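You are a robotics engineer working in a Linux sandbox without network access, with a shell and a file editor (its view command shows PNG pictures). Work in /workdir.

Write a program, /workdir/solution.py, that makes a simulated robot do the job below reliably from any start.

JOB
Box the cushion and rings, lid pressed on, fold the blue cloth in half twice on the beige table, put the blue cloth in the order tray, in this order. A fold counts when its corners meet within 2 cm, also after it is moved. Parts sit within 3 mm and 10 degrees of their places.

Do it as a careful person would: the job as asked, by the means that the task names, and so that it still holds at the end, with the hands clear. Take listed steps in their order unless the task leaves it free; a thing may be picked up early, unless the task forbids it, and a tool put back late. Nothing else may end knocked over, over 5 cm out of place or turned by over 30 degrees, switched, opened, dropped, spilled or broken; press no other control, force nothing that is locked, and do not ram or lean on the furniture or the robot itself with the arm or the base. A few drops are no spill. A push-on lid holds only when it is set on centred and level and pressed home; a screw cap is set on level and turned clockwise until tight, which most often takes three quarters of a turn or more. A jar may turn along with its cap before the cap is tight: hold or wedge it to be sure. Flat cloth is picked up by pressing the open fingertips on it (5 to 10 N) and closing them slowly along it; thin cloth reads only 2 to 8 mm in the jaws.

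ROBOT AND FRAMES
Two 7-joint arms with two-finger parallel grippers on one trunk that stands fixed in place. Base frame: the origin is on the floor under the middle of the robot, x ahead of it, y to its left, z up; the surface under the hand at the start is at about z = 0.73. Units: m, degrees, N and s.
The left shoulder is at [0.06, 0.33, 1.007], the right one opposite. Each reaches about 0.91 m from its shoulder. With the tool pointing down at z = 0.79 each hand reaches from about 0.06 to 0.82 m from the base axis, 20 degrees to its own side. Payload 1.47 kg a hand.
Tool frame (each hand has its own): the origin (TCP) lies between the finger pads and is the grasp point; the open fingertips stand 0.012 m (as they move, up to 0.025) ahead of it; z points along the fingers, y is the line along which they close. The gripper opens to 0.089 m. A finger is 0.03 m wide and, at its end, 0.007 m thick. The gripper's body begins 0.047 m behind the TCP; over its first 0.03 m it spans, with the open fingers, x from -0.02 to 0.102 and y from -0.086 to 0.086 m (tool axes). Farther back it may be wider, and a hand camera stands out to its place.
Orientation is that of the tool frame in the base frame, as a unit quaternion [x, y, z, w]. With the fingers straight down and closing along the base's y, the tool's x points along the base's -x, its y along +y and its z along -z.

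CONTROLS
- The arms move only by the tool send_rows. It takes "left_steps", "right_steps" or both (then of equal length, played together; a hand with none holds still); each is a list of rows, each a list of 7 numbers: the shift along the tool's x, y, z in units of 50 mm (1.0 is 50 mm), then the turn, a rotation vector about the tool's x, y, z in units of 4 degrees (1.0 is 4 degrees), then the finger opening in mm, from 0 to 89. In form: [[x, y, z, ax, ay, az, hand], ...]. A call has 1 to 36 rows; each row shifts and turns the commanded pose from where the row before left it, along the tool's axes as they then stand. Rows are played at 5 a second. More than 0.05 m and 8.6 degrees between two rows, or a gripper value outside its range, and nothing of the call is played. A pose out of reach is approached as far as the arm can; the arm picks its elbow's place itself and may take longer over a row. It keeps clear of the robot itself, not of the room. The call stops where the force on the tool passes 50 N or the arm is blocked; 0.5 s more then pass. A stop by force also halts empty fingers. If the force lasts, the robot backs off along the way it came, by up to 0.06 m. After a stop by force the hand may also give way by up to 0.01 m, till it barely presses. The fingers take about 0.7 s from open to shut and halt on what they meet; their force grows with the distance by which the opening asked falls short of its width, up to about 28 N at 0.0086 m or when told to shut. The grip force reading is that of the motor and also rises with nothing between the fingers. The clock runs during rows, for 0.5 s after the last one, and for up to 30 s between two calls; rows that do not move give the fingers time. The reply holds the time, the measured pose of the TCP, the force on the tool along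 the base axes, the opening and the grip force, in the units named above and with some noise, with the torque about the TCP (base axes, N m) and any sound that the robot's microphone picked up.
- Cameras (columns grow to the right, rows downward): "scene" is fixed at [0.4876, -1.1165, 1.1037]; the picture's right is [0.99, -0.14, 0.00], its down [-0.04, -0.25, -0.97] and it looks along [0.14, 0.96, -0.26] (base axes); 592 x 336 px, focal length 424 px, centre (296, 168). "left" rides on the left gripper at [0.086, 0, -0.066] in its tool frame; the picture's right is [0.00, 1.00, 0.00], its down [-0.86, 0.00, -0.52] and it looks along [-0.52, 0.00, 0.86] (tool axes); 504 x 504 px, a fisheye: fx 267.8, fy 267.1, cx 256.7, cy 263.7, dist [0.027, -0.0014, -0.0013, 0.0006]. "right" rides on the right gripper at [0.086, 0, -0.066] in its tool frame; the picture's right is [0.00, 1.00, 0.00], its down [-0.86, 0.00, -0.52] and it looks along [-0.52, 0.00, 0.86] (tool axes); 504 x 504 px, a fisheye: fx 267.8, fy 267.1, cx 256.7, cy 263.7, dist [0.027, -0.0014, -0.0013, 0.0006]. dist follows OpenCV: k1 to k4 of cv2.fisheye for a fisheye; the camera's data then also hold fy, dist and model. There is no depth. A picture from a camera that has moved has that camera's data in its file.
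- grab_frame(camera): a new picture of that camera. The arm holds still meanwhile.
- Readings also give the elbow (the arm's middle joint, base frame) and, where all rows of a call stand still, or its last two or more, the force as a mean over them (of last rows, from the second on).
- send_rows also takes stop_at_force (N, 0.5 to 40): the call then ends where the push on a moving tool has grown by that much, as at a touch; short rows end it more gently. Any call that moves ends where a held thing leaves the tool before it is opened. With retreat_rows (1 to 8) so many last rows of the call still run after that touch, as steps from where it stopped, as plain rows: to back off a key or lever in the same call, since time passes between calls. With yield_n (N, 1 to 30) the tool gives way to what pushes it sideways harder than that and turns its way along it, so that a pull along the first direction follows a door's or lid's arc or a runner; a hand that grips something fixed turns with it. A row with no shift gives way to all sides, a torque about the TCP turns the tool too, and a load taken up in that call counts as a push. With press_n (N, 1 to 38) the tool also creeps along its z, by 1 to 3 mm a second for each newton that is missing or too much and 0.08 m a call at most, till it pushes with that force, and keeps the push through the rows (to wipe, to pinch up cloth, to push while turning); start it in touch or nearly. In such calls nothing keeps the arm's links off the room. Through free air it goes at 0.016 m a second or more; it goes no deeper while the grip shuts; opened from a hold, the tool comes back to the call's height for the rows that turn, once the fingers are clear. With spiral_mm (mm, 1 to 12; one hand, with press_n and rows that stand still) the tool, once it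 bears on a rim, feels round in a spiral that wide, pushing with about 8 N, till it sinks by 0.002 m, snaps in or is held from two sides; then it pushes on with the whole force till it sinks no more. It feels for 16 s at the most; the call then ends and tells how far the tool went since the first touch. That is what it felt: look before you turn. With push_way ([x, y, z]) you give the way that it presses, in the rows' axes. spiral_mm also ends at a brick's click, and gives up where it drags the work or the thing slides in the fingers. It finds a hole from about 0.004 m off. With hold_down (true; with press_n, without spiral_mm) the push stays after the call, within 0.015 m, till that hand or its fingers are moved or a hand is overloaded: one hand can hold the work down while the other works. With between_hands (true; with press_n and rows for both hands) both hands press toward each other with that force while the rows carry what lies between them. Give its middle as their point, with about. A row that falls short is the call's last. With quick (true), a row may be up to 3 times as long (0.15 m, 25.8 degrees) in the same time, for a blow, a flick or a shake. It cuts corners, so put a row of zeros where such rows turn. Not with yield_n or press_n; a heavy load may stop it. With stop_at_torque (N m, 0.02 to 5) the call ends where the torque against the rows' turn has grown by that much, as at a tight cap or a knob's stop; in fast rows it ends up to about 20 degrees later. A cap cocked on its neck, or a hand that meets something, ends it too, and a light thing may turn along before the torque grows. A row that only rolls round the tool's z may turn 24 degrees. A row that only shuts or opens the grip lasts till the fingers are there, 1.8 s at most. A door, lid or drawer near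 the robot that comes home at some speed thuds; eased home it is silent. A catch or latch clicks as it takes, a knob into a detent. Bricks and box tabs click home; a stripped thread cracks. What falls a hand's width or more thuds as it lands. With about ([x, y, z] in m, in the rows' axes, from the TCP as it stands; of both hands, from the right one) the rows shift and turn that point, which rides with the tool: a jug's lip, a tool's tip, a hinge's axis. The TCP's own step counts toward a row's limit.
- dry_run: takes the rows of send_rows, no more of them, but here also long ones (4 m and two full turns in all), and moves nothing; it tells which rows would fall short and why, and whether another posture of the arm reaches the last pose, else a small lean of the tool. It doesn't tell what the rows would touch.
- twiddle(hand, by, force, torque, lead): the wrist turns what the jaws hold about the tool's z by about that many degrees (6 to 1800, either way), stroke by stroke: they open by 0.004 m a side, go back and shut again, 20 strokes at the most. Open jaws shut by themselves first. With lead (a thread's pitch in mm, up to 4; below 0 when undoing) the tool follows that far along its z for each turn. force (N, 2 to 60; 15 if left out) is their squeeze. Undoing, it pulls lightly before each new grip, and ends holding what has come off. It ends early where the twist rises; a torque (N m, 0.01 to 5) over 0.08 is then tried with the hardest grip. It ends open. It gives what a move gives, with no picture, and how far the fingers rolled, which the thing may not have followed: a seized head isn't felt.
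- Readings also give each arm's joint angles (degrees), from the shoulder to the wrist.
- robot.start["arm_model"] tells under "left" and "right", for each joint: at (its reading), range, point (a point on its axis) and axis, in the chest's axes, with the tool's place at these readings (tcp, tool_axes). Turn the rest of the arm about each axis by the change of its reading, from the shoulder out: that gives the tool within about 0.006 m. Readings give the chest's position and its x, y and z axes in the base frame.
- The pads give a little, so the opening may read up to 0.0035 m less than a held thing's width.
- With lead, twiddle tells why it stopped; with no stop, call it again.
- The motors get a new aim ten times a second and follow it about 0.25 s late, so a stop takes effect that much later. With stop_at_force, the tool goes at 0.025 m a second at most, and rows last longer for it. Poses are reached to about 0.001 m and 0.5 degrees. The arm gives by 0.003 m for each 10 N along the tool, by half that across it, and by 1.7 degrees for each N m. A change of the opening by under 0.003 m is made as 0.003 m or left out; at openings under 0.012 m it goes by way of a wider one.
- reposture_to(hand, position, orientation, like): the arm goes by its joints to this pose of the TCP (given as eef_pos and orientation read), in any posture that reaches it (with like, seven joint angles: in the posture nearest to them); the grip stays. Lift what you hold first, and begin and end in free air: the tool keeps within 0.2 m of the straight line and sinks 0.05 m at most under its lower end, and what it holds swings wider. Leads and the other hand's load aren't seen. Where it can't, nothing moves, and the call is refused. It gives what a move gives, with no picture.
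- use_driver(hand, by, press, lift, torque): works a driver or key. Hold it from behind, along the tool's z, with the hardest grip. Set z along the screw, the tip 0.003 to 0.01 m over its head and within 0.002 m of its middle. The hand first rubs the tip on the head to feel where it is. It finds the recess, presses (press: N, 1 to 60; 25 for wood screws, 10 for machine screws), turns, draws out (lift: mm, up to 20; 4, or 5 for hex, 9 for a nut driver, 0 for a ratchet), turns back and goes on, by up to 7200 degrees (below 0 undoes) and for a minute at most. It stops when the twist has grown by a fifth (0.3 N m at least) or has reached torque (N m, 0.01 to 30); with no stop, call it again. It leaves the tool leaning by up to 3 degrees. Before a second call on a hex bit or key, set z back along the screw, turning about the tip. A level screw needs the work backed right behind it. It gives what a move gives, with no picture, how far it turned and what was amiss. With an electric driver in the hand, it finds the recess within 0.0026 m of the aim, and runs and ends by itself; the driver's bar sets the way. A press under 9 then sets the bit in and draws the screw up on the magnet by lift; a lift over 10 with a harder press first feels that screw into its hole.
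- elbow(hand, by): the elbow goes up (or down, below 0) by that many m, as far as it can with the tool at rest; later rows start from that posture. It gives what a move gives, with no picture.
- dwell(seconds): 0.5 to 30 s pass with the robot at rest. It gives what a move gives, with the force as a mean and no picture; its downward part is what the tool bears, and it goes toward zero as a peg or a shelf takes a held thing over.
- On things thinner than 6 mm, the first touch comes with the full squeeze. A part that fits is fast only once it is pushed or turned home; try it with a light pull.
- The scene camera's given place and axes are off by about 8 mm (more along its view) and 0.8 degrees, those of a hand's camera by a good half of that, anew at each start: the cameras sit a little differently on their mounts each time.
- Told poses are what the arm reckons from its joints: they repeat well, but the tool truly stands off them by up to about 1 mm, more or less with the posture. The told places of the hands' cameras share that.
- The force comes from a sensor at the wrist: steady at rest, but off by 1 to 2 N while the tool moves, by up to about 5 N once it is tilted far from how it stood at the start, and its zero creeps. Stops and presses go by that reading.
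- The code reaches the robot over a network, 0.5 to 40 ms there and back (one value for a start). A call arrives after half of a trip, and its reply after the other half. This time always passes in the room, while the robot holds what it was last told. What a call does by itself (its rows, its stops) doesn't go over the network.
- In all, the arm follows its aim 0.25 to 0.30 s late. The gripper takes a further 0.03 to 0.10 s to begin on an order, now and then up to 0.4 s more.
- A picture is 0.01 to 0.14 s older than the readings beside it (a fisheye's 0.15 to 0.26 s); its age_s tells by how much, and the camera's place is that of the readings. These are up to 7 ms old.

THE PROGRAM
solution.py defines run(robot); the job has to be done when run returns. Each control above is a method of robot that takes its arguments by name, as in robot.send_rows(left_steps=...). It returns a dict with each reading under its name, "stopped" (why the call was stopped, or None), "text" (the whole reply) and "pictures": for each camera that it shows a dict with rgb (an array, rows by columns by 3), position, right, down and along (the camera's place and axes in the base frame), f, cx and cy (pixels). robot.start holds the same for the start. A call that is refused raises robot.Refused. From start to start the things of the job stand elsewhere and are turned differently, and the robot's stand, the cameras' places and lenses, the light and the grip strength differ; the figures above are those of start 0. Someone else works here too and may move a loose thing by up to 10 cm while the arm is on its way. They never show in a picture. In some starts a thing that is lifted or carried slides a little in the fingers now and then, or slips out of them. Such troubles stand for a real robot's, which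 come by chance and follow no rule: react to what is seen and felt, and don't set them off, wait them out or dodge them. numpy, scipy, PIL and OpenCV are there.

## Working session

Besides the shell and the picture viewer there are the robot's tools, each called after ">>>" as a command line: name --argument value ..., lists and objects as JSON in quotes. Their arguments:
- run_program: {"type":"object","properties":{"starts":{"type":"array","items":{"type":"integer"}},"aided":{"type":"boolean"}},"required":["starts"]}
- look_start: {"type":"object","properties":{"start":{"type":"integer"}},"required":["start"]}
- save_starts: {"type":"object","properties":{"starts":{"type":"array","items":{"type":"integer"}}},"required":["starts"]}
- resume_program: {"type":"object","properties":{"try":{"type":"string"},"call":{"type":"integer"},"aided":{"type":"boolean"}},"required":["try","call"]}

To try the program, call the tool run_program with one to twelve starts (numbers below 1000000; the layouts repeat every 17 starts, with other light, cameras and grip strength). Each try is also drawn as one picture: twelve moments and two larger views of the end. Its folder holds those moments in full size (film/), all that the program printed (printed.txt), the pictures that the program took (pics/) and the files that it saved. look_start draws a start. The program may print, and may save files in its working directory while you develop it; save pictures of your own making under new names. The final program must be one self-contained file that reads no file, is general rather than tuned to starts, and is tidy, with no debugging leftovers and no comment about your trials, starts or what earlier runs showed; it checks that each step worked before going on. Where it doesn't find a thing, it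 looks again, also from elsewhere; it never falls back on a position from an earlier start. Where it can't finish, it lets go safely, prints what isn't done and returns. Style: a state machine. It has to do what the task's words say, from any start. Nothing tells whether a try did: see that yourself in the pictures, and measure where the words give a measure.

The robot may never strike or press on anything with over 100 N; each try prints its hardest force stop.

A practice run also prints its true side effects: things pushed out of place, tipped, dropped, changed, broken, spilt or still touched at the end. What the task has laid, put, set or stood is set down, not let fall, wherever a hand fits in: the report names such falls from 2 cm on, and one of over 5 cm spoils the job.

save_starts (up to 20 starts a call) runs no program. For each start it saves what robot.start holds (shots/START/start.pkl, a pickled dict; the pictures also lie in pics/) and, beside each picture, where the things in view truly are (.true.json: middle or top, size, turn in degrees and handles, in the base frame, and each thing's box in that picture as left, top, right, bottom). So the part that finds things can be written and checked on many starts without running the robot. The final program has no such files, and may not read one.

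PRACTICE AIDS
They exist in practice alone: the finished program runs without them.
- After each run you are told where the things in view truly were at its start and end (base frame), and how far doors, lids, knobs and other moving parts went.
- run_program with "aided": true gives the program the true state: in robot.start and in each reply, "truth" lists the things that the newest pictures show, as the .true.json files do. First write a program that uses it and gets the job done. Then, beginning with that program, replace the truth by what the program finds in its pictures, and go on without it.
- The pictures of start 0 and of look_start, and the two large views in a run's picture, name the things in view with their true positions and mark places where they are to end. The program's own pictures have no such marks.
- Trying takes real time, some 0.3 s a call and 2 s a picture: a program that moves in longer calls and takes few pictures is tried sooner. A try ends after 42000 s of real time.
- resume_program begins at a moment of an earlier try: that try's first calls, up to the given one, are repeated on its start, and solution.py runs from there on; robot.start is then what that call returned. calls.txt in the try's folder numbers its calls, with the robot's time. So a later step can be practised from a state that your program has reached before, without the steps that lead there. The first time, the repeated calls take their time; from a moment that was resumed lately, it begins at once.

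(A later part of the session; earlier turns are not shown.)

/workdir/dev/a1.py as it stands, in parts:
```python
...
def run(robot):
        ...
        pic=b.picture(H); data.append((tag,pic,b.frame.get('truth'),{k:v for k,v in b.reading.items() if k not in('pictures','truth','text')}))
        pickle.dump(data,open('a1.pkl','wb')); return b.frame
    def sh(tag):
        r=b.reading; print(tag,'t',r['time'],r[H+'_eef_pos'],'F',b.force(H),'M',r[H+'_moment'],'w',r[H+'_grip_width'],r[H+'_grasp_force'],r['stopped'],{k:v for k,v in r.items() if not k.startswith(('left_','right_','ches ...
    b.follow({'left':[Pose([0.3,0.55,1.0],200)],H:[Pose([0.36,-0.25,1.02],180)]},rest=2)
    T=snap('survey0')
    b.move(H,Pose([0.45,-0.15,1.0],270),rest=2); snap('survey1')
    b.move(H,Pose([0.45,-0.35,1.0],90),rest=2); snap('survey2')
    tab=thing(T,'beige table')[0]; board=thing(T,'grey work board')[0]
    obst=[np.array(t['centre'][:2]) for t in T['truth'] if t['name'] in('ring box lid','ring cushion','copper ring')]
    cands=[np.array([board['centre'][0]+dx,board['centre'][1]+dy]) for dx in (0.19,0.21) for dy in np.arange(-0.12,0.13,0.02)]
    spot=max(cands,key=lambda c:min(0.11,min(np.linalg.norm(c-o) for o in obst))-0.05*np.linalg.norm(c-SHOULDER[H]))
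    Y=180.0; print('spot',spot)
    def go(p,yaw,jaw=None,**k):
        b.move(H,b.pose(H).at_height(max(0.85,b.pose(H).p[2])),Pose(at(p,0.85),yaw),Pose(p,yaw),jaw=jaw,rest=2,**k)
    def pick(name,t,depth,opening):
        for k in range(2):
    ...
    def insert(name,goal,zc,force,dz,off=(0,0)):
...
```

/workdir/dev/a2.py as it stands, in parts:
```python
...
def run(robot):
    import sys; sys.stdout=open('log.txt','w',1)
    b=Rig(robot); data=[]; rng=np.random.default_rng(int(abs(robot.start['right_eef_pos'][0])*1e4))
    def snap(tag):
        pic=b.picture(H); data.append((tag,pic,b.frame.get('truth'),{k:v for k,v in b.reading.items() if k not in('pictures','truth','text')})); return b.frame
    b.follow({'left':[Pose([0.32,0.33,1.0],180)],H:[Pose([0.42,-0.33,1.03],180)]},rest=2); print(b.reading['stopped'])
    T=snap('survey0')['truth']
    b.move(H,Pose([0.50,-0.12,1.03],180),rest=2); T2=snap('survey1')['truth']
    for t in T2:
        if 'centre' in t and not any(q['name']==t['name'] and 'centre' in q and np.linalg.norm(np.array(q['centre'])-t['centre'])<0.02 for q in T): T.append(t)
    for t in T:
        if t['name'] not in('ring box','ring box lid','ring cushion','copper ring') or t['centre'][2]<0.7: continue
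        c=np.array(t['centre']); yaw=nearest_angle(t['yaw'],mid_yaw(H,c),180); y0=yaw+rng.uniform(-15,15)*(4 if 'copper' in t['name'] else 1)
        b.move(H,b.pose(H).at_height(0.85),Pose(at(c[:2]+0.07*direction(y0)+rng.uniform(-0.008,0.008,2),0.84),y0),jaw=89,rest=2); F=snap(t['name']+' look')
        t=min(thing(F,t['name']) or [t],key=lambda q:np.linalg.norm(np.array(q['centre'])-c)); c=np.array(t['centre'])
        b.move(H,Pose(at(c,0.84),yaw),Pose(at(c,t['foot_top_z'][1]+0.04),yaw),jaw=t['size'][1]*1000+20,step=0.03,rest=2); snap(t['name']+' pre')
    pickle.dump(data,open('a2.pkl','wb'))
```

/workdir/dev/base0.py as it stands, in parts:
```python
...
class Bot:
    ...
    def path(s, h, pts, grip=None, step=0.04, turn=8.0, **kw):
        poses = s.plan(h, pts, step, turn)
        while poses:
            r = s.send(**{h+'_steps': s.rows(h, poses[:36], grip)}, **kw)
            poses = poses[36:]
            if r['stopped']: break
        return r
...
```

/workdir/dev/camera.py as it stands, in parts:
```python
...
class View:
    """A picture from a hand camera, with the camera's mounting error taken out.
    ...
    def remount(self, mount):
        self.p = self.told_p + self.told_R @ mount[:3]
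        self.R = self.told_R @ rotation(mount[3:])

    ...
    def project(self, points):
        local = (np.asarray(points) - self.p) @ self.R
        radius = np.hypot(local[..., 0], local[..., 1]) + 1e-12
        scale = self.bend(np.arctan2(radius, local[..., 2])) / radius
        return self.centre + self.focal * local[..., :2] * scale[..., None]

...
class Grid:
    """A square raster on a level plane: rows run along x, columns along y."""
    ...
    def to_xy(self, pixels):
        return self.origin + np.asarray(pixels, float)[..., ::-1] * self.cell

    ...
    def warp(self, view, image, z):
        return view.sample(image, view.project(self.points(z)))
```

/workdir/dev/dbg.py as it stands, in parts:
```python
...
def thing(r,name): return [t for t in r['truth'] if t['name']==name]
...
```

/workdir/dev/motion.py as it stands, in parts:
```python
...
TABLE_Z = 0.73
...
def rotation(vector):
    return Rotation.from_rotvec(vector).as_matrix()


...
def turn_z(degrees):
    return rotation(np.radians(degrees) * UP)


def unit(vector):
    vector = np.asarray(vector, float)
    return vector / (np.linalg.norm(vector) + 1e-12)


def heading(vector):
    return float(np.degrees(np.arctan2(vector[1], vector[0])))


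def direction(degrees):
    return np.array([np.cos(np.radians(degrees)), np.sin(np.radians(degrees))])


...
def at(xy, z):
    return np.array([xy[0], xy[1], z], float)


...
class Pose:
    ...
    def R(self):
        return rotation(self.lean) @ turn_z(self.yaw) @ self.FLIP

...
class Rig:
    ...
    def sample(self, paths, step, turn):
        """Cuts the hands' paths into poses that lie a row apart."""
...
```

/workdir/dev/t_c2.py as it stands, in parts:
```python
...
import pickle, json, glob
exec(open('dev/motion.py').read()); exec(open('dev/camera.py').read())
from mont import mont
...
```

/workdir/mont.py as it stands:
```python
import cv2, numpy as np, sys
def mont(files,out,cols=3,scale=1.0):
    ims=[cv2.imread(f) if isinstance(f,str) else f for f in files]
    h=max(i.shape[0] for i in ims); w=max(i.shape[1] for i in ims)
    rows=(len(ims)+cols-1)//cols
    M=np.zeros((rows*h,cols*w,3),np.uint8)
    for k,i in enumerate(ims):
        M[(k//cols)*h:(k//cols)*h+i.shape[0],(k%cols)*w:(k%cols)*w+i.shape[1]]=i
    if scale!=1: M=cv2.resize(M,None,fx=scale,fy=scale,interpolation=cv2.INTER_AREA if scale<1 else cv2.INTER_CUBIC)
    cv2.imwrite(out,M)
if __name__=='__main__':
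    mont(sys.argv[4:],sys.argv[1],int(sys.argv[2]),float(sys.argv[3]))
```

View /workdir/v/a.png

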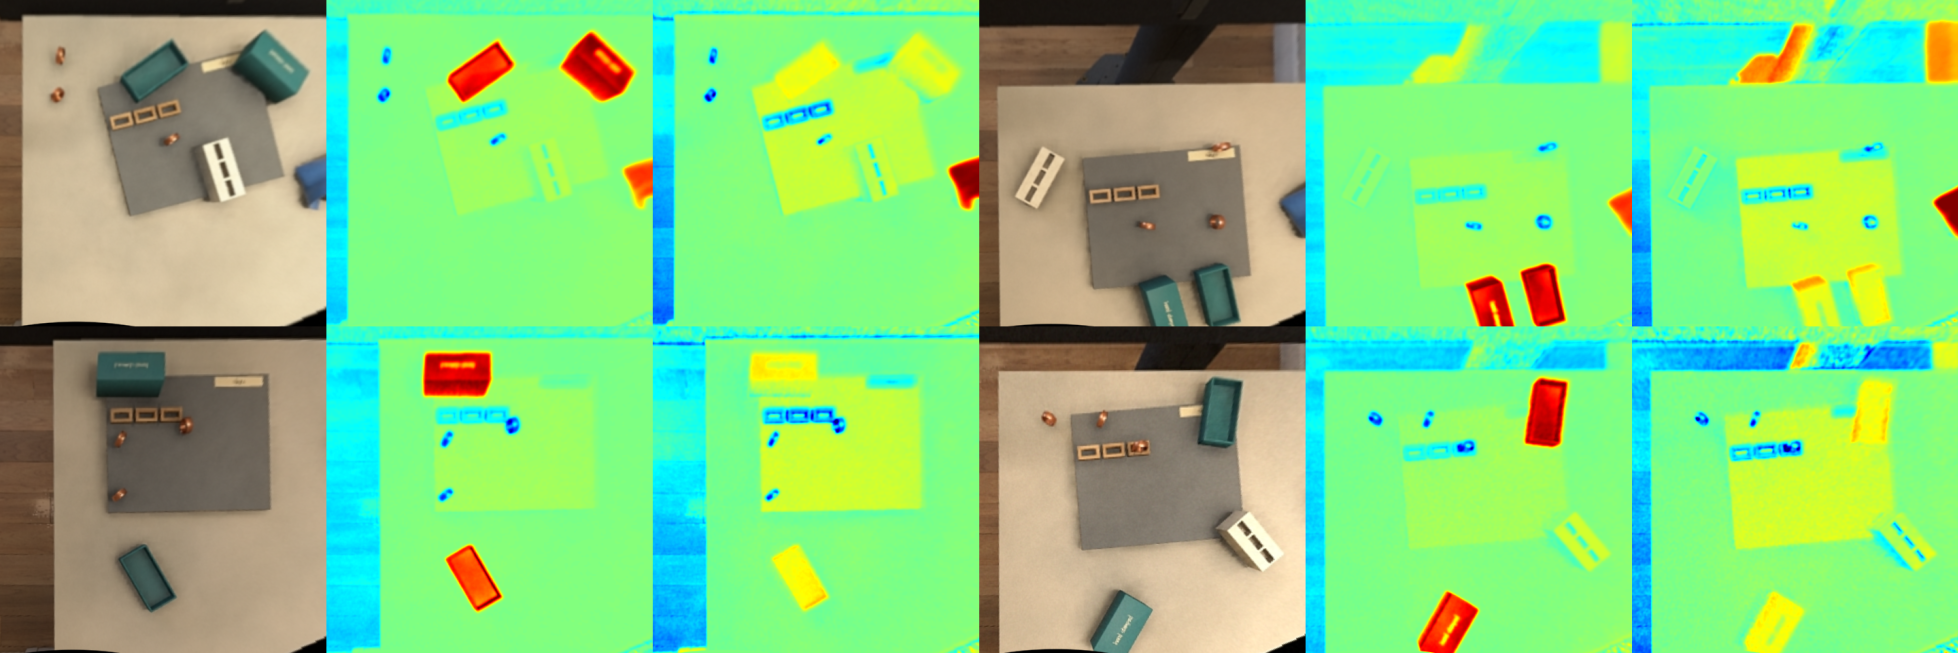

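```bash
cd /workdir && cat > dev/parts.py <<'EOF'


# --------------------------------------------------------------------------
# The rigid things: their shapes, and fitting their edges in pictures
# --------------------------------------------------------------------------

POCKET_PITCH = 0.0263


def rectangle(length, width, z, x=0.0):
    return np.array([[x + s * length / 2, t * width / 2, z] for s, t in ((1, 1), (-1, 1), (-1, -1), (1, -1))])


def block_corners(size, bevel):
    """The corners of a block with bevelled edges."""
    return np.concatenate([rectangle(size[0] - 2 * a, size[1] - 2 * b, side * (size[2] / 2 - c))
                           for a, b, c in bevel * (1 - np.eye(3)) for side in (-1, 1)])


def ring_corners(size):
    angles = np.radians(np.arange(0, 360, 15))
    return np.array([[np.cos(a), side, np.sin(a)] for a in angles for side in (-1, 1)]) * size / 2


def teal_tone(view):
    red, green, blue = np.moveaxis(view.colour, 2, 0)
    return green - red - np.maximum(0, blue - 1.25 * green)


def copper_tone(view):
    red, green, blue = np.moveaxis(view.colour, 2, 0)
    return red - green - 0.6 * np.maximum(0, green - blue)


def bright_tone(view):
    return 0.3 * view.colour.mean(2)


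class Shape:
    """A kind of thing. Its tone is higher on the inner side of each of its edges.

    The edges are those of its silhouette (from corners), or fixed loops that
    run anticlockwise round the higher tone.
    """

    def __init__(self, name, size, tone, corners=None, loops=None):
        self.name, self.size, self.tone = name, np.array(size), tone
        self.corners, self.loops = corners, loops


BOX = Shape("box", (0.090, 0.044, 0.016), teal_tone, block_corners((0.090, 0.044, 0.016), 0.001))
LID = Shape("lid", (0.090, 0.044, 0.031), teal_tone, block_corners((0.090, 0.044, 0.031), 0.001))
RING = Shape("ring", (0.022, 0.008, 0.022), copper_tone, ring_corners(np.array((0.022, 0.008, 0.022))))
CUSHION = Shape("cushion", (0.083, 0.037, 0.024), bright_tone, loops=[
    rectangle(0.083, 0.037, 0.012),
    *(rectangle(0.023, 0.009, 0.012, k * POCKET_PITCH)[::-1] for k in (-1, 0, 1))])


class Body:
    """A thing at a pose: x runs along its length and z up."""

    def __init__(self, shape, p, R, support=0.0):
        self.shape, self.p, self.R, self.support = shape, np.array(p, float), R, support

    @property
    def yaw(self):
        return heading(self.R[:, 0])

    @property
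    def tilt(self):
        return float(np.degrees(np.arccos(np.clip(self.R[2, 2], -1, 1))))

    @property
    def top(self):
        return self.p[2] + self.shape.size[2] / 2

    def place(self, points):
        return self.p + np.asarray(points) @ self.R.T

    def moved(self, by):
        """This body after a shift and a turn, both in its own axes."""
        return Body(self.shape, self.place(by[:3]), self.R @ rotation(by[3:6]))


def flatten(eye, points, z):
    """Where points appear on a level plane, seen from the eye."""
    return eye[:2] + (points[..., :2] - eye[:2]) * ((z - eye[2]) / (points[..., 2] - eye[2]))[..., None]


class Edges:
    """Points on a body's edges, and where a view shows these edges to be."""

    def __init__(self, view, body, reach):
        self.view, self.z = view, body.p[2]
        shape = body.shape
        pixel = np.linalg.norm(view.p - body.p) / view.focal[0]
        loops = shape.loops or [shape.corners[cv2.convexHull(
            np.float32(1000 * flatten(view.p, body.place(shape.corners), self.z)), returnPoints=False)[:, 0]]]
        points, normals = [], []
        for loop in loops:
            flat = flatten(view.p, body.place(loop), self.z)
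            for a, b, side in zip(loop, np.roll(loop, -1, 0), np.roll(flat, -1, 0) - flat):
                count = int(np.linalg.norm(side) / (4 * pixel) + 0.6)
                points += [a + (b - a) * (k + 0.5) / count for k in range(count)]
                normals += [unit([side[1], -side[0]])] * count
        self.points, self.normals = np.array(points).reshape(-1, 3), np.array(normals).reshape(-1, 2)
        self.pixel = pixel
        self.search(body, reach)

    def search(self, body, reach):
        """Finds the steepest fall of the tone across each edge point, within reach of it."""
        view, stride = self.view, self.pixel / 2
        offsets = np.arange(-int(reach / stride) - 4, int(reach / stride) + 5) * stride
        start = flatten(view.p, body.place(self.points), self.z)
        tone, profile = body.shape.tone(view), 0
        for aside in (-1.3, 0, 1.3):
            flat = (start + aside * self.pixel * self.normals[:, ::-1] * [1, -1])[:, None] \
                + offsets[:, None] * self.normals[:, None]
            profile += view.sample(tone, view.project(np.dstack([flat, np.full(flat.shape[:2], self.z)]))) / 3
        fall = -ndimage.gaussian_filter1d(profile, 2.0, axis=1, order=1, mode="nearest")
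        best = 1 + np.argmax((fall * np.exp(-0.5 * (offsets / reach) ** 2))[:, 1:-1], axis=1)
        before, peak, after = (fall[np.arange(len(best)), best + k] for k in (-1, 0, 1))
        finer = np.clip(0.5 * (after - before) / np.maximum(2 * peak - before - after, 1e-9), -1, 1)
        self.seen = start + (offsets[best] + finer * stride)[:, None] * self.normals
        self.rays = np.column_stack([self.seen - view.p[:2], np.full(len(start), self.z - view.p[2])]) @ view.R
        self.weight = np.clip((peak - 0.002) / 0.008, 0, 1)

    def misfit(self, body):
        """How far the body's edge points lie off the edges seen, in pixels."""
        eye = self.view.p
        seen = flatten(eye, eye + self.rays @ self.view.R.T, self.z)
        return ((flatten(eye, body.place(self.points), self.z) - seen) * self.normals).sum(1) / self.pixel

    def costs(self, body, soft):
        misfit = self.misfit(body)
        return self.weight * np.sign(misfit) * soft * np.sqrt(np.log1p((misfit / soft) ** 2))


def spread(x, y, z, roll, pitch, yaw):
    """How far a pose may be off, from mm and degrees."""
    return np.array([x / 1000, y / 1000, z / 1000, *np.radians([roll, pitch, yaw])])


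def fit(guess, views, doubt, reaches=(0.006, 0.004, 0.0025, 0.0015, 0.001)):
    """The pose near the guess at which the body's edges meet those in the views.

    Its support is the share of its edge points that found a clear edge there.
    """
    change = np.zeros(6)
    for reach in reaches:
        edges = [Edges(view, guess.moved(change * doubt), reach) for view in views]

        def costs(trial):
            body = guess.moved(trial * doubt)
            return np.concatenate([trial] + [e.costs(body, max(0.7, reach / e.pixel / 3)) for e in edges])

        change = least_squares(costs, change, max_nfev=8).x
    body = guess.moved(change * doubt)
    body.support = min(np.mean((np.abs(e.misfit(body)) < 1.3) & (e.weight > 0.25)) for e in edges)
    return body


def calibrate(body, views):
    """The camera's mounting error, from views of one level body; None if they disagree."""
    body_doubt, mount_doubt = spread(20, 20, 0.2, 0.2, 0.2, 10), spread(4, 4, 4, 0.5, 0.5, 0.5)
    alone = [fit(body, [view], spread(6, 6, 4, 1, 1, 3), (0.009, 0.006, 0.004, 0.002, 0.001)) for view in views]
    edges = [Edges(view, found, 0.001) for view, found in zip(views, alone)]

    def costs(trial, soft):
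        for view in views:
            view.remount(trial[6:] * mount_doubt)
        return np.concatenate([trial] + [e.costs(body.moved(trial[:6] * body_doubt), soft) for e in edges])

    change = np.zeros(12)
    for soft in (10.0, 1.0):
        change = least_squares(costs, change, args=(soft,)).x
    agree = np.median(np.abs(costs(change, 1.0))) < 0.8 and min(found.support for found in alone) > 0.6
    return change[6:] * mount_doubt if agree else None


# --------------------------------------------------------------------------
# Spotting the things in a picture
# --------------------------------------------------------------------------

def long_side(points):
    """The middle, length, width and heading of the least rectangle round some points."""
    corners = cv2.boxPoints(cv2.minAreaRect(np.float32(1000 * points))) / 1000.0
    short, long = sorted((corners[1] - corners[0], corners[2] - corners[1]), key=np.linalg.norm)
    return corners.mean(0), np.linalg.norm(long), np.linalg.norm(short), heading(long)


def blobs(mask):
    labels, count = ndimage.label(mask)
    return [labels == k + 1 for k in range(count)]


def spot_teal(view, grid):
    """The open box and the lid, which is told by the pale writing on it."""
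    z = TABLE_Z + 0.025
    green, blue = grid.warp(view, view.green, z), grid.warp(view, view.blue, z)
    mask = ndimage.binary_opening((green > 0.17) & (blue < 0.6 * green), iterations=3)
    found = []
    for blob in blobs(ndimage.binary_fill_holes(mask)):
        if not 0.0018 < blob.sum() * grid.cell ** 2 < 0.012 or np.median(green[blob]) < 0.22:
            continue
        core = green[ndimage.binary_erosion(blob, iterations=int(0.011 / grid.cell))]
        if core.size == 0:
            continue
        shape = LID if np.percentile(core, 3) < 0.72 * np.median(core) else BOX
        middle, _, _, yaw = long_side(grid.to_xy(np.argwhere(blob)[:, ::-1]))
        body = Body(shape, at(middle, TABLE_Z + 0.005 + shape.size[2] / 2), turn_z(yaw))
        body.info = np.percentile(core, 3) / np.median(core)
        found.append(body)
    return found


def spot_cushion(view, grid):
    """The place that looks most like three dark pockets in a cream face."""
    z = TABLE_Z + 0.028
    level = cv2.GaussianBlur(grid.warp(view, view.level, z), (0, 0), 0.0017 / grid.cell)
    tint = cv2.GaussianBlur(grid.warp(view, np.abs(view.green), z), (0, 0), 0.0017 / grid.cell)
    face = np.where((tint < 0.1) & (level > -0.9), level, np.float32(-3))
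    best = (0.15, None)
    for yaw in range(0, 180, 6):
        def shifted(image, along, across):
            by = (along * direction(yaw) + across * direction(yaw + 90)) / grid.cell
            return np.roll(image, -np.round(by).astype(int), (0, 1))

        contrast = np.minimum(shifted(face, 0, 0.011), shifted(face, 0, -0.011)) - level
        pockets = np.array([shifted(contrast, k * POCKET_PITCH + d, 0) for k in (-1, 0, 1) for d in (-0.006, 0.006)])
        beyond = np.minimum(shifted(contrast, -0.054, 0), shifted(contrast, 0.054, 0))
        score = 0.6 * pockets.min(0) + 0.4 * pockets.mean(0) - np.maximum(beyond, 0)
        if score.max() > best[0]:
            best = (score.max(), Body(CUSHION, at(grid.to_xy(np.unravel_index(score.argmax(), score.shape)[::-1]),
                                                  z - 0.012), turn_z(yaw), score.max()))
    return [best[1]] if best[1] else []


def spot_rings(view, grid):
    """Small patches of a redder hue than wood has, the clearest first."""
    z = TABLE_Z + 0.016
    copper = np.minimum(-view.green, 0.6 * view.blue - view.green) * (view.level > -2.0)
    copper = grid.warp(view, copper, z)
    near, far = (cv2.GaussianBlur(copper, (0, 0), width / grid.cell) for width in (0.003, 0.015))
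    peak = near - np.maximum(far, 0)
    found = []
    for row, column in np.argwhere((peak > 0.05) & (peak == ndimage.maximum_filter(peak, int(0.034 / grid.cell)))):
        middle = grid.to_xy((column, row))
        points = grid.to_xy(np.argwhere(copper > 0.5 * near[row, column])[:, ::-1])
        for _ in range(3):
            inside = points[np.linalg.norm(points - middle, axis=1) < 0.017]
            middle = inside.mean(0) if len(inside) else middle
        if len(inside) * grid.cell ** 2 > 0.00005:
            yaw = heading(np.linalg.svd(inside - middle, full_matrices=False)[2][0])
            found.append(Body(RING, at(middle, z), turn_z(yaw), peak[row, column]))
    return sorted(found, key=lambda ring: -ring.support)
EOF
cat > dev/t_spot.py <<'EOF'
import sys; sys.path.insert(0,'/workdir')
import pickle, json, glob, time
for f in ('motion','camera','parts'): exec(open(f'dev/{f}.py').read())
N={'box':'ring box','lid':'ring box lid','cushion':'ring cushion','ring':'copper ring'}
for f in sorted(glob.glob('runs/012*/a2.pkl')):
    d=pickle.load(open(f,'rb'))
    for tag,pic,T,r in d[:2]:
        t0=time.time(); v=View(pic); g=Grid([0.45,-0.22],0.36,0.0015)
        out=[]
        for b in spot_teal(v,g)+spot_cushion(v,g)+spot_rings(v,g):
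            e=min([np.linalg.norm(np.array(t['centre'][:2])-b.p[:2]) for t in T if t['name']==N[b.shape.name]] or [9])
            out.append(f"{b.shape.name[0]}{getattr(b,'info',b.support):.2f}:{e*1000:.0f}"+(f'!{b.p[:2].round(2)}' if e>0.025 else ''))
        print(f[14:16],' '.join(out),'%.1fs'%(time.time()-t0))
EOF
python3 dev/t_spot.py
```

```text
18 l0.38:4 b0.87:5 c0.90:341![ 0.69 -0.08] r0.22:5 r0.18:6 r0.18:5 r0.06:67![ 0.32 -0.28] r0.06:193![ 0.19 -0.06] r0.06:243![ 0.27 -0.47] r0.05:208![ 0.39 -0.47] r0.05:213![ 0.44 -0.47] r0.05:81![ 0.32 -0.3 ] r0.05:98![ 0.32 -0.33] 0.2s
18 l0.41:7 b0.83:2 c0.85:539![ 0.78 -0.36] r0.21:6 r0.18:6 r0.17:6 r0.07:80![ 0.32 -0.3 ] r0.06:117![ 0.32 -0.35] r0.06:214![ 0.5  -0.46] r0.06:323![ 0.7  -0.49] r0.05:308![ 0.5  -0.55] r0.05:289![ 0.59 -0.51] r0.05:303![ 0.12 -0.47] r0.05:253![ 0.19 -0.45] r0.05:290![ 0.56 -0.52] 0.2s
19 b0.84:8 l0.37:8 c0.96:322![ 0.7  -0.07] r0.22:9 r0.20:7 r0.15:5 r0.07:242![ 0.26 -0.22] r0.06:262![0.27 0.  ] r0.06:235![0.3 0. ] r0.06:267![ 0.23 -0.21] r0.06:264![ 0.65 -0.37] r0.05:384![ 0.19 -0.4 ] r0.05:296![0.23 0.  ] r0.05:30![ 0.47 -0.18] r0.05:48![ 0.47 -0.2 ] 0.2s
19 b0.83:9 l0.35:5 c0.89:411![ 0.78 -0.37] r0.19:3 r0.19:5 r0.15:5 r0.05:200![ 0.46 -0.36] r0.05:228![ 0.3 -0. ] r0.05:471![ 0.13 -0.47] r0.05:206![ 0.54 -0.36] 0.2s
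20 l0.53:6 b0.88:9 c0.98:261![ 0.7  -0.08] r0.18:3 r0.15:6 r0.15:7 r0.05:234![ 0.19 -0.57] 0.1s
20 l0.48:2 b0.83:11 c0.95:425![ 0.78 -0.38] r0.19:1 r0.12:7 r0.12:10 r0.07:49![ 0.36 -0.23] r0.06:65![ 0.24 -0.41] 0.1s
23 b0.89:13 l0.32:2 c0.94:4 r0.19:3 r0.17:7 r0.14:5 r0.11:208![ 0.25 -0.39] r0.10:187![ 0.24 -0.34] r0.07:309![ 0.25 -0.03] r0.06:202![ 0.23 -0.21] r0.06:382![ 0.17 -0.57] r0.06:303![ 0.16 -0.13] r0.05:257![ 0.25 -0.09] r0.05:230![ 0.28 -0.47] 0.1s
23 b0.92:23 l0.40:8 c0.84:347![ 0.78 -0.37] r0.18:5 r0.16:6 r0.13:202![ 0.25 -0.4 ] r0.12:4 r0.07:75![ 0.35 -0.31] r0.06:86![ 0.36 -0.34] r0.06:272![ 0.51 -0.54] r0.05:174![ 0.25 -0.27] r0.05:240![ 0.26 -0.11] r0.05:198![ 0.25 -0.19] 0.2s
24 b0.80:24 l0.40:7 c0.90:260![ 0.7  -0.09] r0.23:7 r0.21:8 r0.18:13 r0.06:135![ 0.25 -0.1 ] r0.06:64![ 0.35 -0.27] r0.06:172![ 0.15 -0.15] r0.06:212![ 0.24 -0.01] r0.06:82![ 0.23 -0.21] r0.05:208![ 0.12 -0.14] 0.2s
24 b0.89:13 l0.33:7 c0.89:263![ 0.78 -0.37] r0.20:8 r0.19:9 r0.15:7 r0.07:211![ 0.36 -0.42] r0.06:209![ 0.25 -0.42] r0.06:416![ 0.71 -0.49] r0.06:258![0.25 0.04] r0.05:106![ 0.24 -0.29] r0.05:47![ 0.35 -0.25] r0.05:117![ 0.25 -0.11] r0.05:206![ 0.32 -0.42] 0.2s
25 b0.88:12 l0.34:5 c0.96:371![ 0.7  -0.08] r0.19:7 r0.18:8 r0.16:7 r0.07:149![ 0.26 -0.02] r0.07:213![ 0.26 -0.24] r0.07:130![ 0.28 -0.02] r0.07:118![ 0.3  -0.02] r0.07:176![ 0.23 -0.02] r0.06:239![ 0.27 -0.28] 0.1s
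25 b0.84:8 l0.34:10 c0.94:336![ 0.78 -0.37] r0.18:10 r0.18:11 r0.17:11 r0.05:39![ 0.48 -0.19] r0.05:251![0.26 0.12] r0.05:221![0.3  0.12] r0.05:236![ 0.46 -0.42] 0.2s
27 b0.91:27![ 0.33 -0.07] l0.35:7 c0.94:286![ 0.7  -0.08] r0.18:15 r0.17:8 r0.13:11 r0.07:221![ 0.2  -0.57] r0.06:77![ 0.19 -0.39] r0.05:67![ 0.27 -0.42] r0.05:202![ 0.2 -0.1] 0.1s
27 b0.87:18 l0.41:5 c0.94:445![ 0.78 -0.37] r0.17:7 r0.14:4 r0.07:54![ 0.25 -0.41] r0.05:105![ 0.35 -0.41] 0.1s
28 l0.44:5 b0.86:13 c0.96:471![ 0.7  -0.08] r0.22:3 r0.21:6 r0.16:4 r0.09:185![ 0.25 -0.22] r0.09:269![ 0.24 -0.03] r0.07:238![ 0.25 -0.09] r0.06:201![ 0.23 -0.21] 0.1s
28 l0.47:6 b0.88:10 c0.97:468![ 0.78 -0.37] r0.19:5 r0.18:5 r0.13:5 r0.12:191![ 0.25 -0.18] r0.11:182![ 0.25 -0.21] r0.07:232![ 0.26 -0.4 ] r0.06:287![0.25 0.01] r0.06:194![ 0.25 -0.33] r0.05:185![ 0.25 -0.27] r0.05:239![ 0.33 -0.46] 0.2s
30 l0.51:3 b0.83:5 c0.97:395![ 0.7  -0.08] r0.21:4 r0.20:2 r0.20:4 r0.07:37![ 0.32 -0.2 ] r0.06:167![ 0.23 -0.38] r0.06:241![ 0.65 -0.38] r0.06:48![ 0.32 -0.23] r0.05:261![0.18 0.04] 0.1s
30 l0.49:6 b0.84:7 c0.93:639![ 0.78 -0.37] r0.19:6 r0.19:4 r0.17:6 r0.06:43![ 0.32 -0.24] r0.06:49![ 0.32 -0.22] r0.06:356![ 0.71 -0.49] r0.06:292![ 0.51 -0.55] r0.06:105![ 0.45 -0.37] r0.05:132![ 0.27 -0.37] 0.1s
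33 b0.78:4 l0.41:5 c0.88:201![ 0.7  -0.08] r0.19:3 r0.19:3 r0.18:2 r0.10:173![ 0.24 -0.09] r0.07:235![ 0.24 -0.01] r0.06:118![ 0.22 -0.21] r0.06:306![0.21 0.06] r0.06:161![ 0.17 -0.38] r0.06:248![ 0.22 -0.01] r0.05:328![ 0.64 -0.43] r0.05:218![ 0.24 -0.03] 0.2s
33 b0.90:5 l0.32:8 c0.85:422![ 0.78 -0.37] r0.20:9 r0.19:11 r0.18:6 r0.10:156![ 0.24 -0.11] r0.07:417![ 0.72 -0.48] r0.06:251![0.25 0.01] r0.06:328![0.24 0.09] r0.06:89![ 0.24 -0.38] r0.06:285![ 0.52 -0.54] r0.06:96![ 0.36 -0.42] r0.05:89![ 0.24 -0.26] r0.05:141![ 0.43 -0.42] r0.05:284![0.24 0.05] r0.05:165![ 0.46 -0.42] r0.05:87![ 0.24 -0.34] r0.05:305![0.24 0.07] 0.2s
```

```bash
cd /workdir && python3 - <<'EOF'
s=open('dev/parts.py').read()
s=s.replace('np.float32(-3))','np.float32(-9))')
s=s.replace('''def spot_teal(''','''def bare_table(view, grid, z=TABLE_Z):
    """Where the table's top shows, and its whole extent as far as the view has it."""
    level, green, blue = (grid.warp(view, image, z) for image in (view.level, view.green, view.blue))
    like = (np.abs(green) < 0.08) & (np.abs(blue + 0.03) < 0.09) & (level > -0.9) & grid.shown(view, z)
    bare = largest(ndimage.binary_opening(like, iterations=int(0.005 / grid.cell)))
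    extent = np.zeros(bare.shape, np.uint8)
    if bare.any():
        cv2.fillConvexPoly(extent, cv2.convexHull(np.argwhere(bare)[:, ::-1].astype(np.int32)), 1)
    return bare, extent > 0


def spot_teal(''')
s=s.replace('''def blobs(mask):
    labels, count = ndimage.label(mask)
    return [labels == k + 1 for k in range(count)]
''','''def blobs(mask):
    labels, count = ndimage.label(mask)
    return [labels == k + 1 for k in range(count)]


def largest(mask):
    labels, count = ndimage.label(mask)
    return labels == 1 + np.argmax(np.bincount(labels.ravel())[1:]) if count else mask
''')
s=s.replace('''    peak = near - np.maximum(far, 0)
''','''    on_table = ndimage.binary_erosion(bare_table(view, grid, z)[1], iterations=int(0.006 / grid.cell))
    peak = (near - np.maximum(far, 0)) * on_table
''')
open('dev/parts.py','w').write(s)
s=open('dev/camera.py').read()
s+='''
    def shown(self, view, z):
        return self.warp(view, np.ones_like(view.level), z) > 0.99
'''
open('dev/camera.py','w').write(s)
EOF
python3 dev/t_spot.py | sed 's/r0.05:[^]]*\]//g'
```

```text
18 l0.38:4 b0.87:5 c0.85:5 r0.22:5 r0.18:6 r0.18:5 r0.06:67![ 0.32 -0.28] r0.06:243![ 0.27 -0.47]     0.2s
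18 l0.41:7 b0.83:2 c0.64:2 r0.21:6 r0.18:6 r0.17:6 r0.07:80![ 0.32 -0.3 ] r0.06:117![ 0.32 -0.35] 0.2s
19 b0.84:8 l0.37:8 c0.79:7 r0.22:9 r0.20:7 r0.15:5   0.2s
19 b0.83:9 l0.35:5 c0.68:3 r0.19:3 r0.19:5 r0.15:5   0.2s
20 l0.53:6 b0.88:9 c0.89:5 r0.18:3 r0.15:6 r0.15:7 0.2s
20 l0.48:2 b0.83:11 c0.59:1 r0.19:1 r0.12:7 r0.12:10 r0.07:49![ 0.36 -0.23] 0.2s
23 b0.89:13 l0.32:2 c0.94:4 r0.19:3 r0.17:7 r0.14:5 0.2s
23 b0.92:23 l0.40:8 c0.50:3 r0.18:5 r0.16:6 r0.12:4 r0.07:75![ 0.35 -0.31] r0.06:86![ 0.36 -0.34] 0.3s
24 b0.80:24 l0.40:7 c0.77:8 r0.23:7 r0.21:8 r0.18:13 r0.06:64![ 0.35 -0.27] 0.2s
24 b0.89:13 l0.33:7 c0.72:8 r0.20:8 r0.19:9 r0.15:7  0.3s
25 b0.88:12 l0.34:5 c0.69:10 r0.19:7 r0.18:8 r0.16:7 0.2s
25 b0.84:8 l0.34:10 c0.81:13 r0.18:10 r0.18:11 r0.17:11  0.2s
27 b0.91:27![ 0.33 -0.07] l0.35:7 c0.88:10 r0.18:15 r0.17:8 r0.13:11 0.2s
27 b0.87:18 l0.41:5 c0.85:6 r0.17:7 r0.14:4 0.2s
28 l0.44:5 b0.86:13 c0.67:1 r0.22:3 r0.21:6 r0.16:4 0.2s
28 l0.47:6 b0.88:10 c0.42:4 r0.19:5 r0.18:5 r0.13:5 0.2s
30 l0.51:3 b0.83:5 c0.66:4 r0.21:4 r0.20:2 r0.20:4 r0.07:37![ 0.32 -0.2 ] r0.06:48![ 0.32 -0.23] 0.2s
30 l0.49:6 b0.84:7 c0.64:5 r0.19:6 r0.19:4 r0.17:6 r0.06:43![ 0.32 -0.24] r0.06:49![ 0.32 -0.22] r0.06:105![ 0.45 -0.37] 0.2s
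33 b0.78:4 l0.41:5 c0.43:211![ 0.7  -0.13] r0.19:3 r0.19:3 r0.18:2 0.2s
33 b0.90:5 l0.32:8 c0.65:2 r0.20:9 r0.19:11 r0.18:6 0.2s
```

```bash
cd /workdir && python3 - <<'EOF'
s=open('dev/parts.py').read()
s=s.replace('''        shape = LID if np.percentile(core, 3) < 0.72 * np.median(core) else BOX''','''        shape = LID if np.percentile(core, 3) < 0.65 * np.median(core) else BOX''')
s=s.replace('''        body = Body(shape, at(middle, TABLE_Z + 0.005 + shape.size[2] / 2), turn_z(yaw))
        body.info = np.percentile(core, 3) / np.median(core)
        found.append(body)
''','''        found.append(Body(shape, at(middle, TABLE_Z + 0.005 + shape.size[2] / 2), turn_z(yaw)))
''')
s=s.replace('''    best = (0.15, None)
''','''    face[~on_table(view, grid, z)] = -9
    best = (0.2, None)
''')
s=s.replace('''    on_table = ndimage.binary_erosion(bare_table(view, grid, z)[1], iterations=int(0.006 / grid.cell))
    peak = (near - np.maximum(far, 0)) * on_table
''','''    peak = (near - np.maximum(far, 0)) * on_table(view, grid, z)
''')
s=s.replace('(peak > 0.05)','(peak > 0.09)')
a=s.index('def bare_table'); b=s.index('def spot_teal')
s=s[:a]+'''def bare_table(view, grid, z=TABLE_Z):
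    """Where the view shows a top of the table's or the board's colour."""
    level, green, blue = (grid.warp(view, image, z) for image in (view.level, view.green, view.blue))
    like = (np.abs(green) < 0.09) & (np.abs(blue - 0.02) < 0.14) & (level > -1.2) & grid.shown(view, z)
    return largest(ndimage.binary_opening(like, iterations=int(0.005 / grid.cell)))


def on_table(view, grid, z):
    """The table's extent, as far as the view has it."""
    extent = np.zeros((grid.size, grid.size), np.uint8)
    bare = np.argwhere(bare_table(view, grid, z))[:, ::-1].astype(np.int32)
    if len(bare):
        cv2.fillConvexPoly(extent, cv2.convexHull(bare), 1)
    return ndimage.binary_erosion(extent, iterations=int(0.006 / grid.cell))


'''+s[b:]
open('dev/parts.py','w').write(s)
EOF
python3 dev/t_spot.py | grep '!'
cat > dev/t_fit.py <<'EOF'
import sys; sys.path.insert(0,'/workdir')
import pickle, json, glob, time
for f in ('motion','camera','parts'): exec(open(f'dev/{f}.py').read())
from mont import mont
N={'ring box':BOX,'ring box lid':LID,'ring cushion':CUSHION,'copper ring':RING}
SP={BOX:spot_teal,LID:spot_teal,CUSHION:spot_cushion,RING:spot_rings}
def overlay(v,b,tag):
    e=Edges(v,b,0.001); c=v.project(b.p); h=110 if b.shape is not RING else 37; k=330/(2*h)
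    im=cv2.resize(cv2.getRectSubPix(v.rgb,(2*h,2*h),tuple(map(float,c))),(330,330),interpolation=cv2.INTER_CUBIC)[...,::-1].copy()
    for p,w,m in zip(v.project(b.place(e.points)),e.weight,e.misfit(b)):
        cv2.circle(im,tuple(np.round((p-c)*k+164.5).astype(int)),1,(0,255,0) if w>.25 and abs(m)<1.3 else (0,0,255),-1)
    cv2.putText(im,tag,(3,14),0,0.5,(0,255,255),1); return im
if __name__=='__main__':
  ims=[]; R={k:[] for k in N}
  for f in sorted(glob.glob('runs/012*/a2.pkl')):
    d=pickle.load(open(f,'rb')); mount=np.zeros(6)
    for it in range(2):
        rows=[]
        for (tag,pic,T,r),(_,pic2,T2,r2) in zip(d[2::2],d[3::2]):
            name=tag[:-5]; S=N[name]; v=View(pic,mount); v2=View(pic2,mount)
            t=min([t for t in T2 if t['name']==name],key=lambda t:np.linalg.norm(np.array(t['centre'])-r2['right_eef_pos'])); c=np.array(t['centre'])
            C=[b for b in SP[S](v,Grid(c,0.12,0.001)) if b.shape is S]
            if not C: print('missed',f[14:16],name); continue
            g=min(C,key=lambda b:np.linalg.norm(b.p-c))
            b=fit(g,[v],spread(8,8,5,8,8,10))
            if it: b=fit(b,[v,v2],spread(4,4,5,8,8,4))
            rows.append((name,t,b,v,v2))
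        def res(m):
            out=[m[:3]/0.004,m[3:]/0.009]
            for name,t,b,v,v2 in rows:
                loc=(b.p-v.p)@v.R; p=v.told_p+v.told_R@m[:3]+v.told_R@rotation(m[3:])@loc
                out.append((p-t['centre'])/[0.0005,0.0005,0.002])
            return np.concatenate(out)
        if not it: mount=least_squares(res,mount,x_scale=1e-3).x
    for name,t,b,v,v2 in rows:
        e=[*((b.p-t['centre'])*1000),(b.yaw-t['yaw']+90)%180-90,b.tilt-t['tilt'],b.support]; R[name].append(e)
        if b.support<0.75 or abs(e[3])>3 or max(map(abs,e[:3]))>2.5: ims+=[overlay(v,b,f[14:16]+str(np.round(e,1))),overlay(v2,b,'')]
    print(f[14:16],(mount[:3]*1000).round(1),np.degrees(mount[3:]).round(2))
  for k,e in R.items(): print(k,'mean',np.mean(e,0).round(2),'sd',np.std(e,0).round(2),'max',np.abs(e).max(0).round(1),'minsup',np.min(e,0)[5].round(2))
  if ims: mont(ims[:18],'v/a.png',6,1.0)
  print(len(ims))
EOF
rm -f v/a.png; time python3 dev/t_fit.py
```

```text
27 b0.00:27![ 0.33 -0.07] l0.00:7 c0.88:10 r0.18:15 r0.17:8 r0.13:11 0.3s
33 b0.00:4 l0.00:5 c0.35:31![ 0.51 -0.08] r0.19:3 r0.19:3 r0.18:2 r0.10:173![ 0.24 -0.09] 0.2s
18 [ 2.5 -3.  -6. ] [ 0.13  0.16 -0.1 ]
19 [2.6 1.1 1. ] [-0.08 -0.13  0.01]
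20 [1.3 2.2 1.3] [-0.11 -0.08  0.11]
23 [ 0.7  4.  -4.4] [-0.18  0.18 -0.11]
24 [-5.4  1.7 -2.3] [-0.01 -0.42 -0.09]
25 [-4.4  7.9 -0.2] [-0.38 -0.16 -0.03]
27 [-4.5  2.6 -5. ] [-0.01 -0.16 -0.18]
28 [-0.3  3.2  2.7] [-0.15 -0.17 -0.04]
30 [-0.1  2.8  6.6] [-0.28  0.08  0.05]
33 [-1.9 -0.5  6.7] [-0.19 -0.1   0.2 ]
ring box mean [-0.05 -0.32  0.49 -0.06  0.55  0.97] sd [0.73 0.47 2.   0.41 0.69 0.04] max [1.5 0.8 3.  0.9 2.  1. ] minsup 0.85
ring box lid mean [-0.26 -0.39  0.11 -0.16  0.26  0.91] sd [0.27 0.26 1.74 0.42 1.55 0.2 ] max [0.9 0.8 2.8 0.7 3.4 1. ] minsup 0.33
ring cushion mean [ 0.02 -0.09  0.15 -0.22  0.8   0.87] sd [0.6  0.35 2.01 0.33 0.28 0.11] max [1.1 0.9 3.7 0.7 1.3 1. ] minsup 0.57
copper ring mean [ 0.04 -0.17  0.26  0.31  4.13  0.93] sd [0.64 0.5  1.88 0.68 3.33 0.13] max [ 1.3  1.4  3.9  1.8 14.9  1. ] minsup 0.44
48
real	0m9.315s
user	0m9.364s
sys	0m0.136s
```

```bash
cd /workdir && sed -i 's/ or abs(e\[3\])>3 or max(map(abs,e\[:3\]))>2.5:/ or abs(e[4])>8:/; s/\[0.0005,0.0005,0.002\]/[0.0005,0.0005,0.001]/; s/if it: b=fit(b,\[v,v2\]/b=fit(b,[v,v2]/' dev/t_fit.py && rm -f v/a.png && python3 dev/t_fit.py | tail -5
```

```text
ring box mean [ 0.29 -0.08  0.65  0.09  0.45  0.9 ] sd [0.57 0.63 0.67 0.56 0.75 0.14] max [1.2 1.1 1.4 1.3 1.7 1. ] minsup 0.56
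ring box lid mean [-0.14 -0.24  0.22 -0.04  0.37  0.9 ] sd [0.49 0.66 0.54 0.61 1.78 0.19] max [1.4 1.3 1.2 1.  4.5 1. ] minsup 0.33
ring cushion mean [ 0.3  -0.16  0.24 -0.07  0.98  0.84] sd [0.83 0.69 0.77 0.34 0.37 0.21] max [1.6 1.2 1.4 0.7 1.4 1. ] minsup 0.25
copper ring mean [ 0.06 -0.12  0.24  0.32  3.45  0.85] sd [0.77 0.8  0.88 0.91 2.96 0.22] max [ 1.7  1.9  2.6  2.3 13.6  1. ] minsup 0.28
26
```

View /workdir/v/a.png

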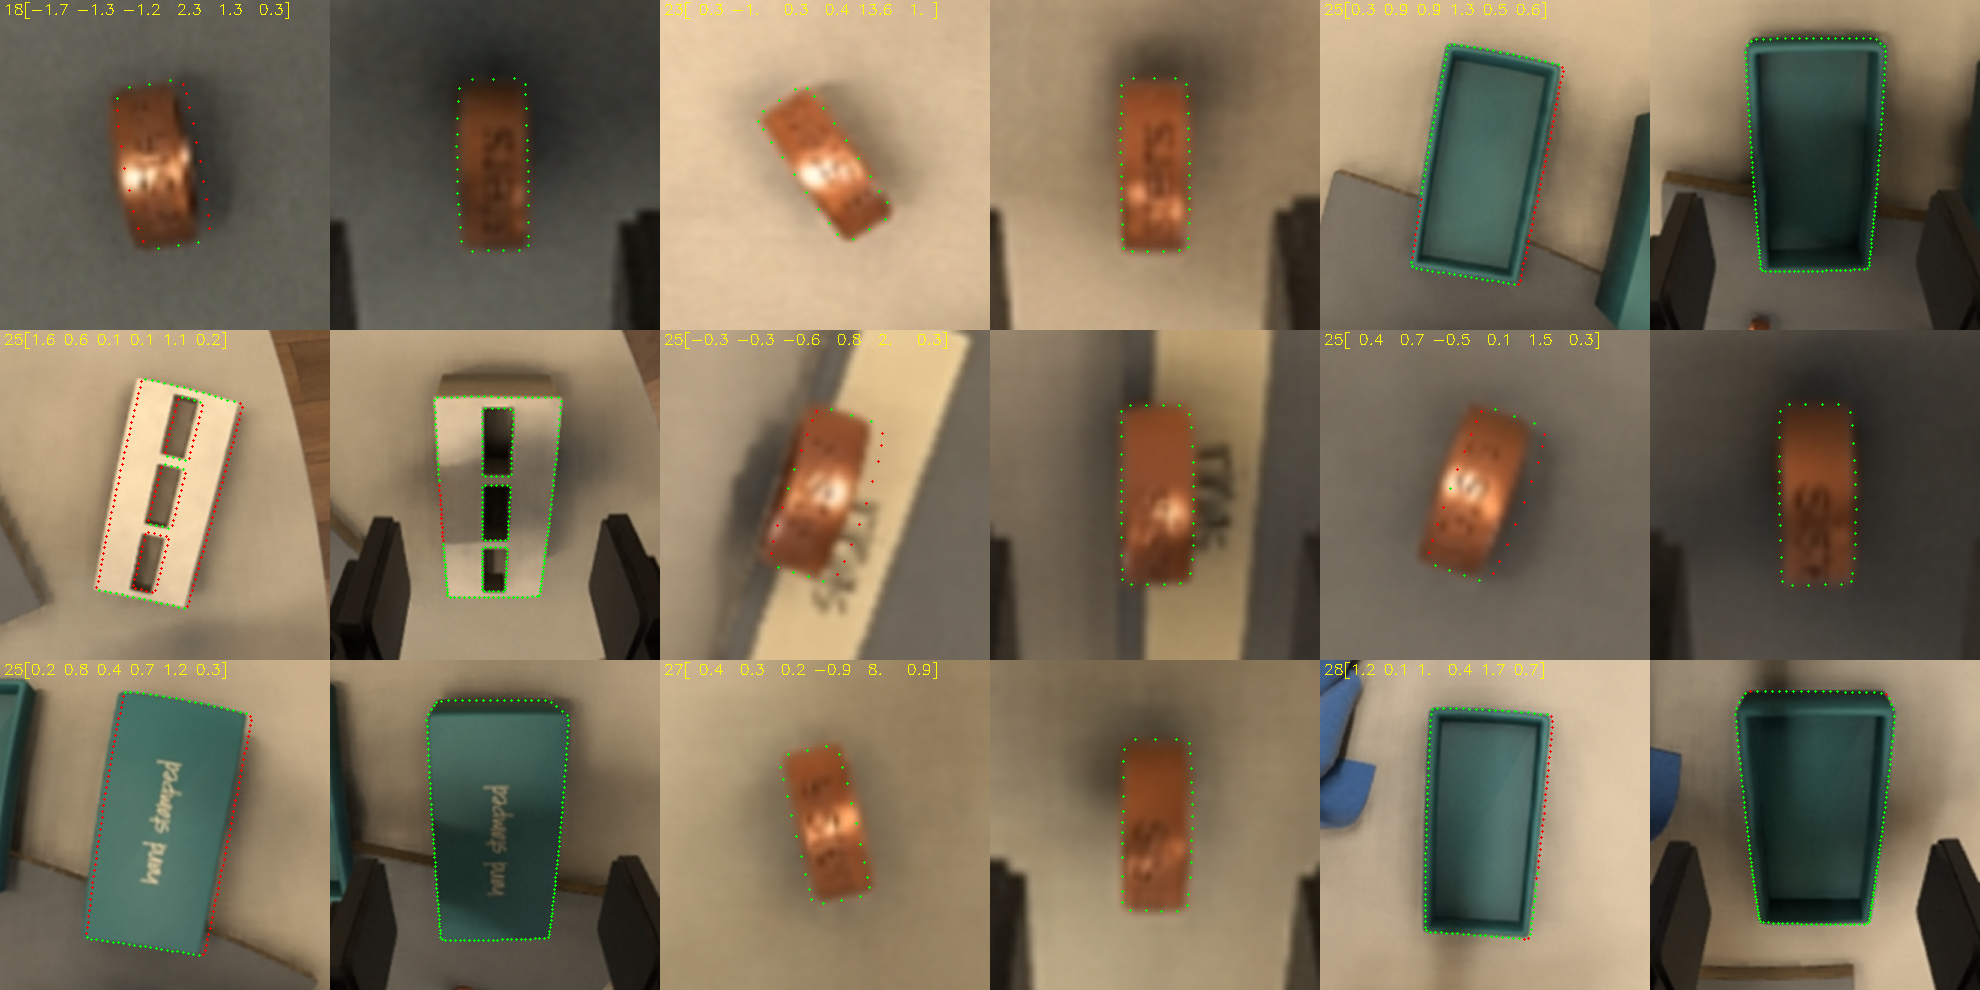

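```bash
cd /workdir
cat >> dev/parts.py <<'EOF'


SPOTTERS = {BOX: spot_teal, LID: spot_teal, CUSHION: spot_cushion, RING: spot_rings}


def spot(shape, view, grid):
    return [body for body in SPOTTERS[shape](view, grid) if body.shape is shape]


class Patch:
    """A rectangle on the table: the footprint of the board, the tray or a part."""

    def __init__(self, middle, length, width, yaw):
        self.middle, self.half, self.yaw = np.asarray(middle)[:2], np.array([length, width]) / 2, yaw
        self.axes = turn_z(yaw)[:2, :2]
        self.corners = self.middle + rectangle(length, width, 0)[:, :2] @ self.axes.T

    def distance(self, xy):
        """How far points lie outside it; below zero inside."""
        beyond = np.abs((np.asarray(xy)[..., :2] - self.middle) @ self.axes) - self.half
        return np.linalg.norm(np.maximum(beyond, 0), axis=-1) + np.minimum(beyond.max(-1), 0)


def patch_of(grid, mask, sizes):
    """The rectangle round the mask's largest blob, if its sides are within these sizes."""
    blob = largest(ndimage.binary_opening(mask, iterations=int(0.006 / grid.cell)))
    if not blob.any():
        return None
    middle, length, width, yaw = long_side(grid.to_xy(np.argwhere(blob)[:, ::-1]))
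    return Patch(middle, length, width, yaw) if sizes[0] < width and length < sizes[1] else None


def spot_board(view, grid):
    z = TABLE_Z + 0.009
    level, green, blue = (grid.warp(view, image, z) for image in (view.level, view.green, view.blue))
    grey = (blue - 0.1 * level > 0.085) & (blue > 0.02) & (blue < 0.22) & (np.abs(green) < 0.13) & (level < -0.25)
    return patch_of(grid, grey & on_table(view, grid, z), (0.17, 0.28))


def spot_tray(view, grid):
    z = TABLE_Z + 0.024
    green, blue = grid.warp(view, view.green, z), grid.warp(view, view.blue, z)
    return patch_of(grid, (green + blue < -0.2) & on_table(view, grid, z), (0.21, 0.27))
EOF
cat > dev/t_board.py <<'EOF'
import sys; sys.path.insert(0,'/workdir')
import pickle, json, glob, time
for f in ('motion','camera','parts'): exec(open(f'dev/{f}.py').read())
def rep(p,t):
    if p is None: return 'NONE'
    c=t.get('centre',t.get('top'))
    return '%s %s %.0f'%(((p.middle-c[:2])*1000).round(),(p.half*2000).round(),(p.yaw-t['yaw']+45)%90-45)
for f in sorted(glob.glob('runs/012*/a2.pkl')):
    d=pickle.load(open(f,'rb'))
    print(f[14:16],[rep(spot_board(View(pic),Grid([0.45,-0.22],0.36,0.0015)),[t for t in T if t['name']=='grey work board'][0]) for tag,pic,T,r in d[:2]])
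EOF
python3 dev/t_board.py
```

```text
18 ['[-4.  0.] [237. 196.] -0', '[-2.  4.] [241. 195.] -1']
19 ['[7. 1.] [237. 200.] -1', '[7. 3.] [236. 199.] 0']
20 ['[5. 1.] [240. 195.] -0', '[5. 1.] [241. 194.] -1']
23 ['[ 6. -0.] [232. 191.] -1', '[6. 6.] [228. 188.] -1']
24 ['[ 3. -9.] [235. 200.] -0', '[ 1. -6.] [236. 195.] -1']
25 ['[ 6. -9.] [232. 195.] 1', '[10. -6.] [235. 195.] 1']
27 ['[  7. -10.] [232. 189.] -1', '[ 6. -2.] [232. 190.] -1']
28 ['[5. 0.] [238. 200.] 0', '[ 7. -0.] [235. 195.] -0']
30 ['[4. 0.] [239. 199.] 0', '[ 3. -1.] [241. 199.] -0']
33 ['[2. 1.] [241. 202.] -1', '[-1. -5.] [243. 202.] 0']
```

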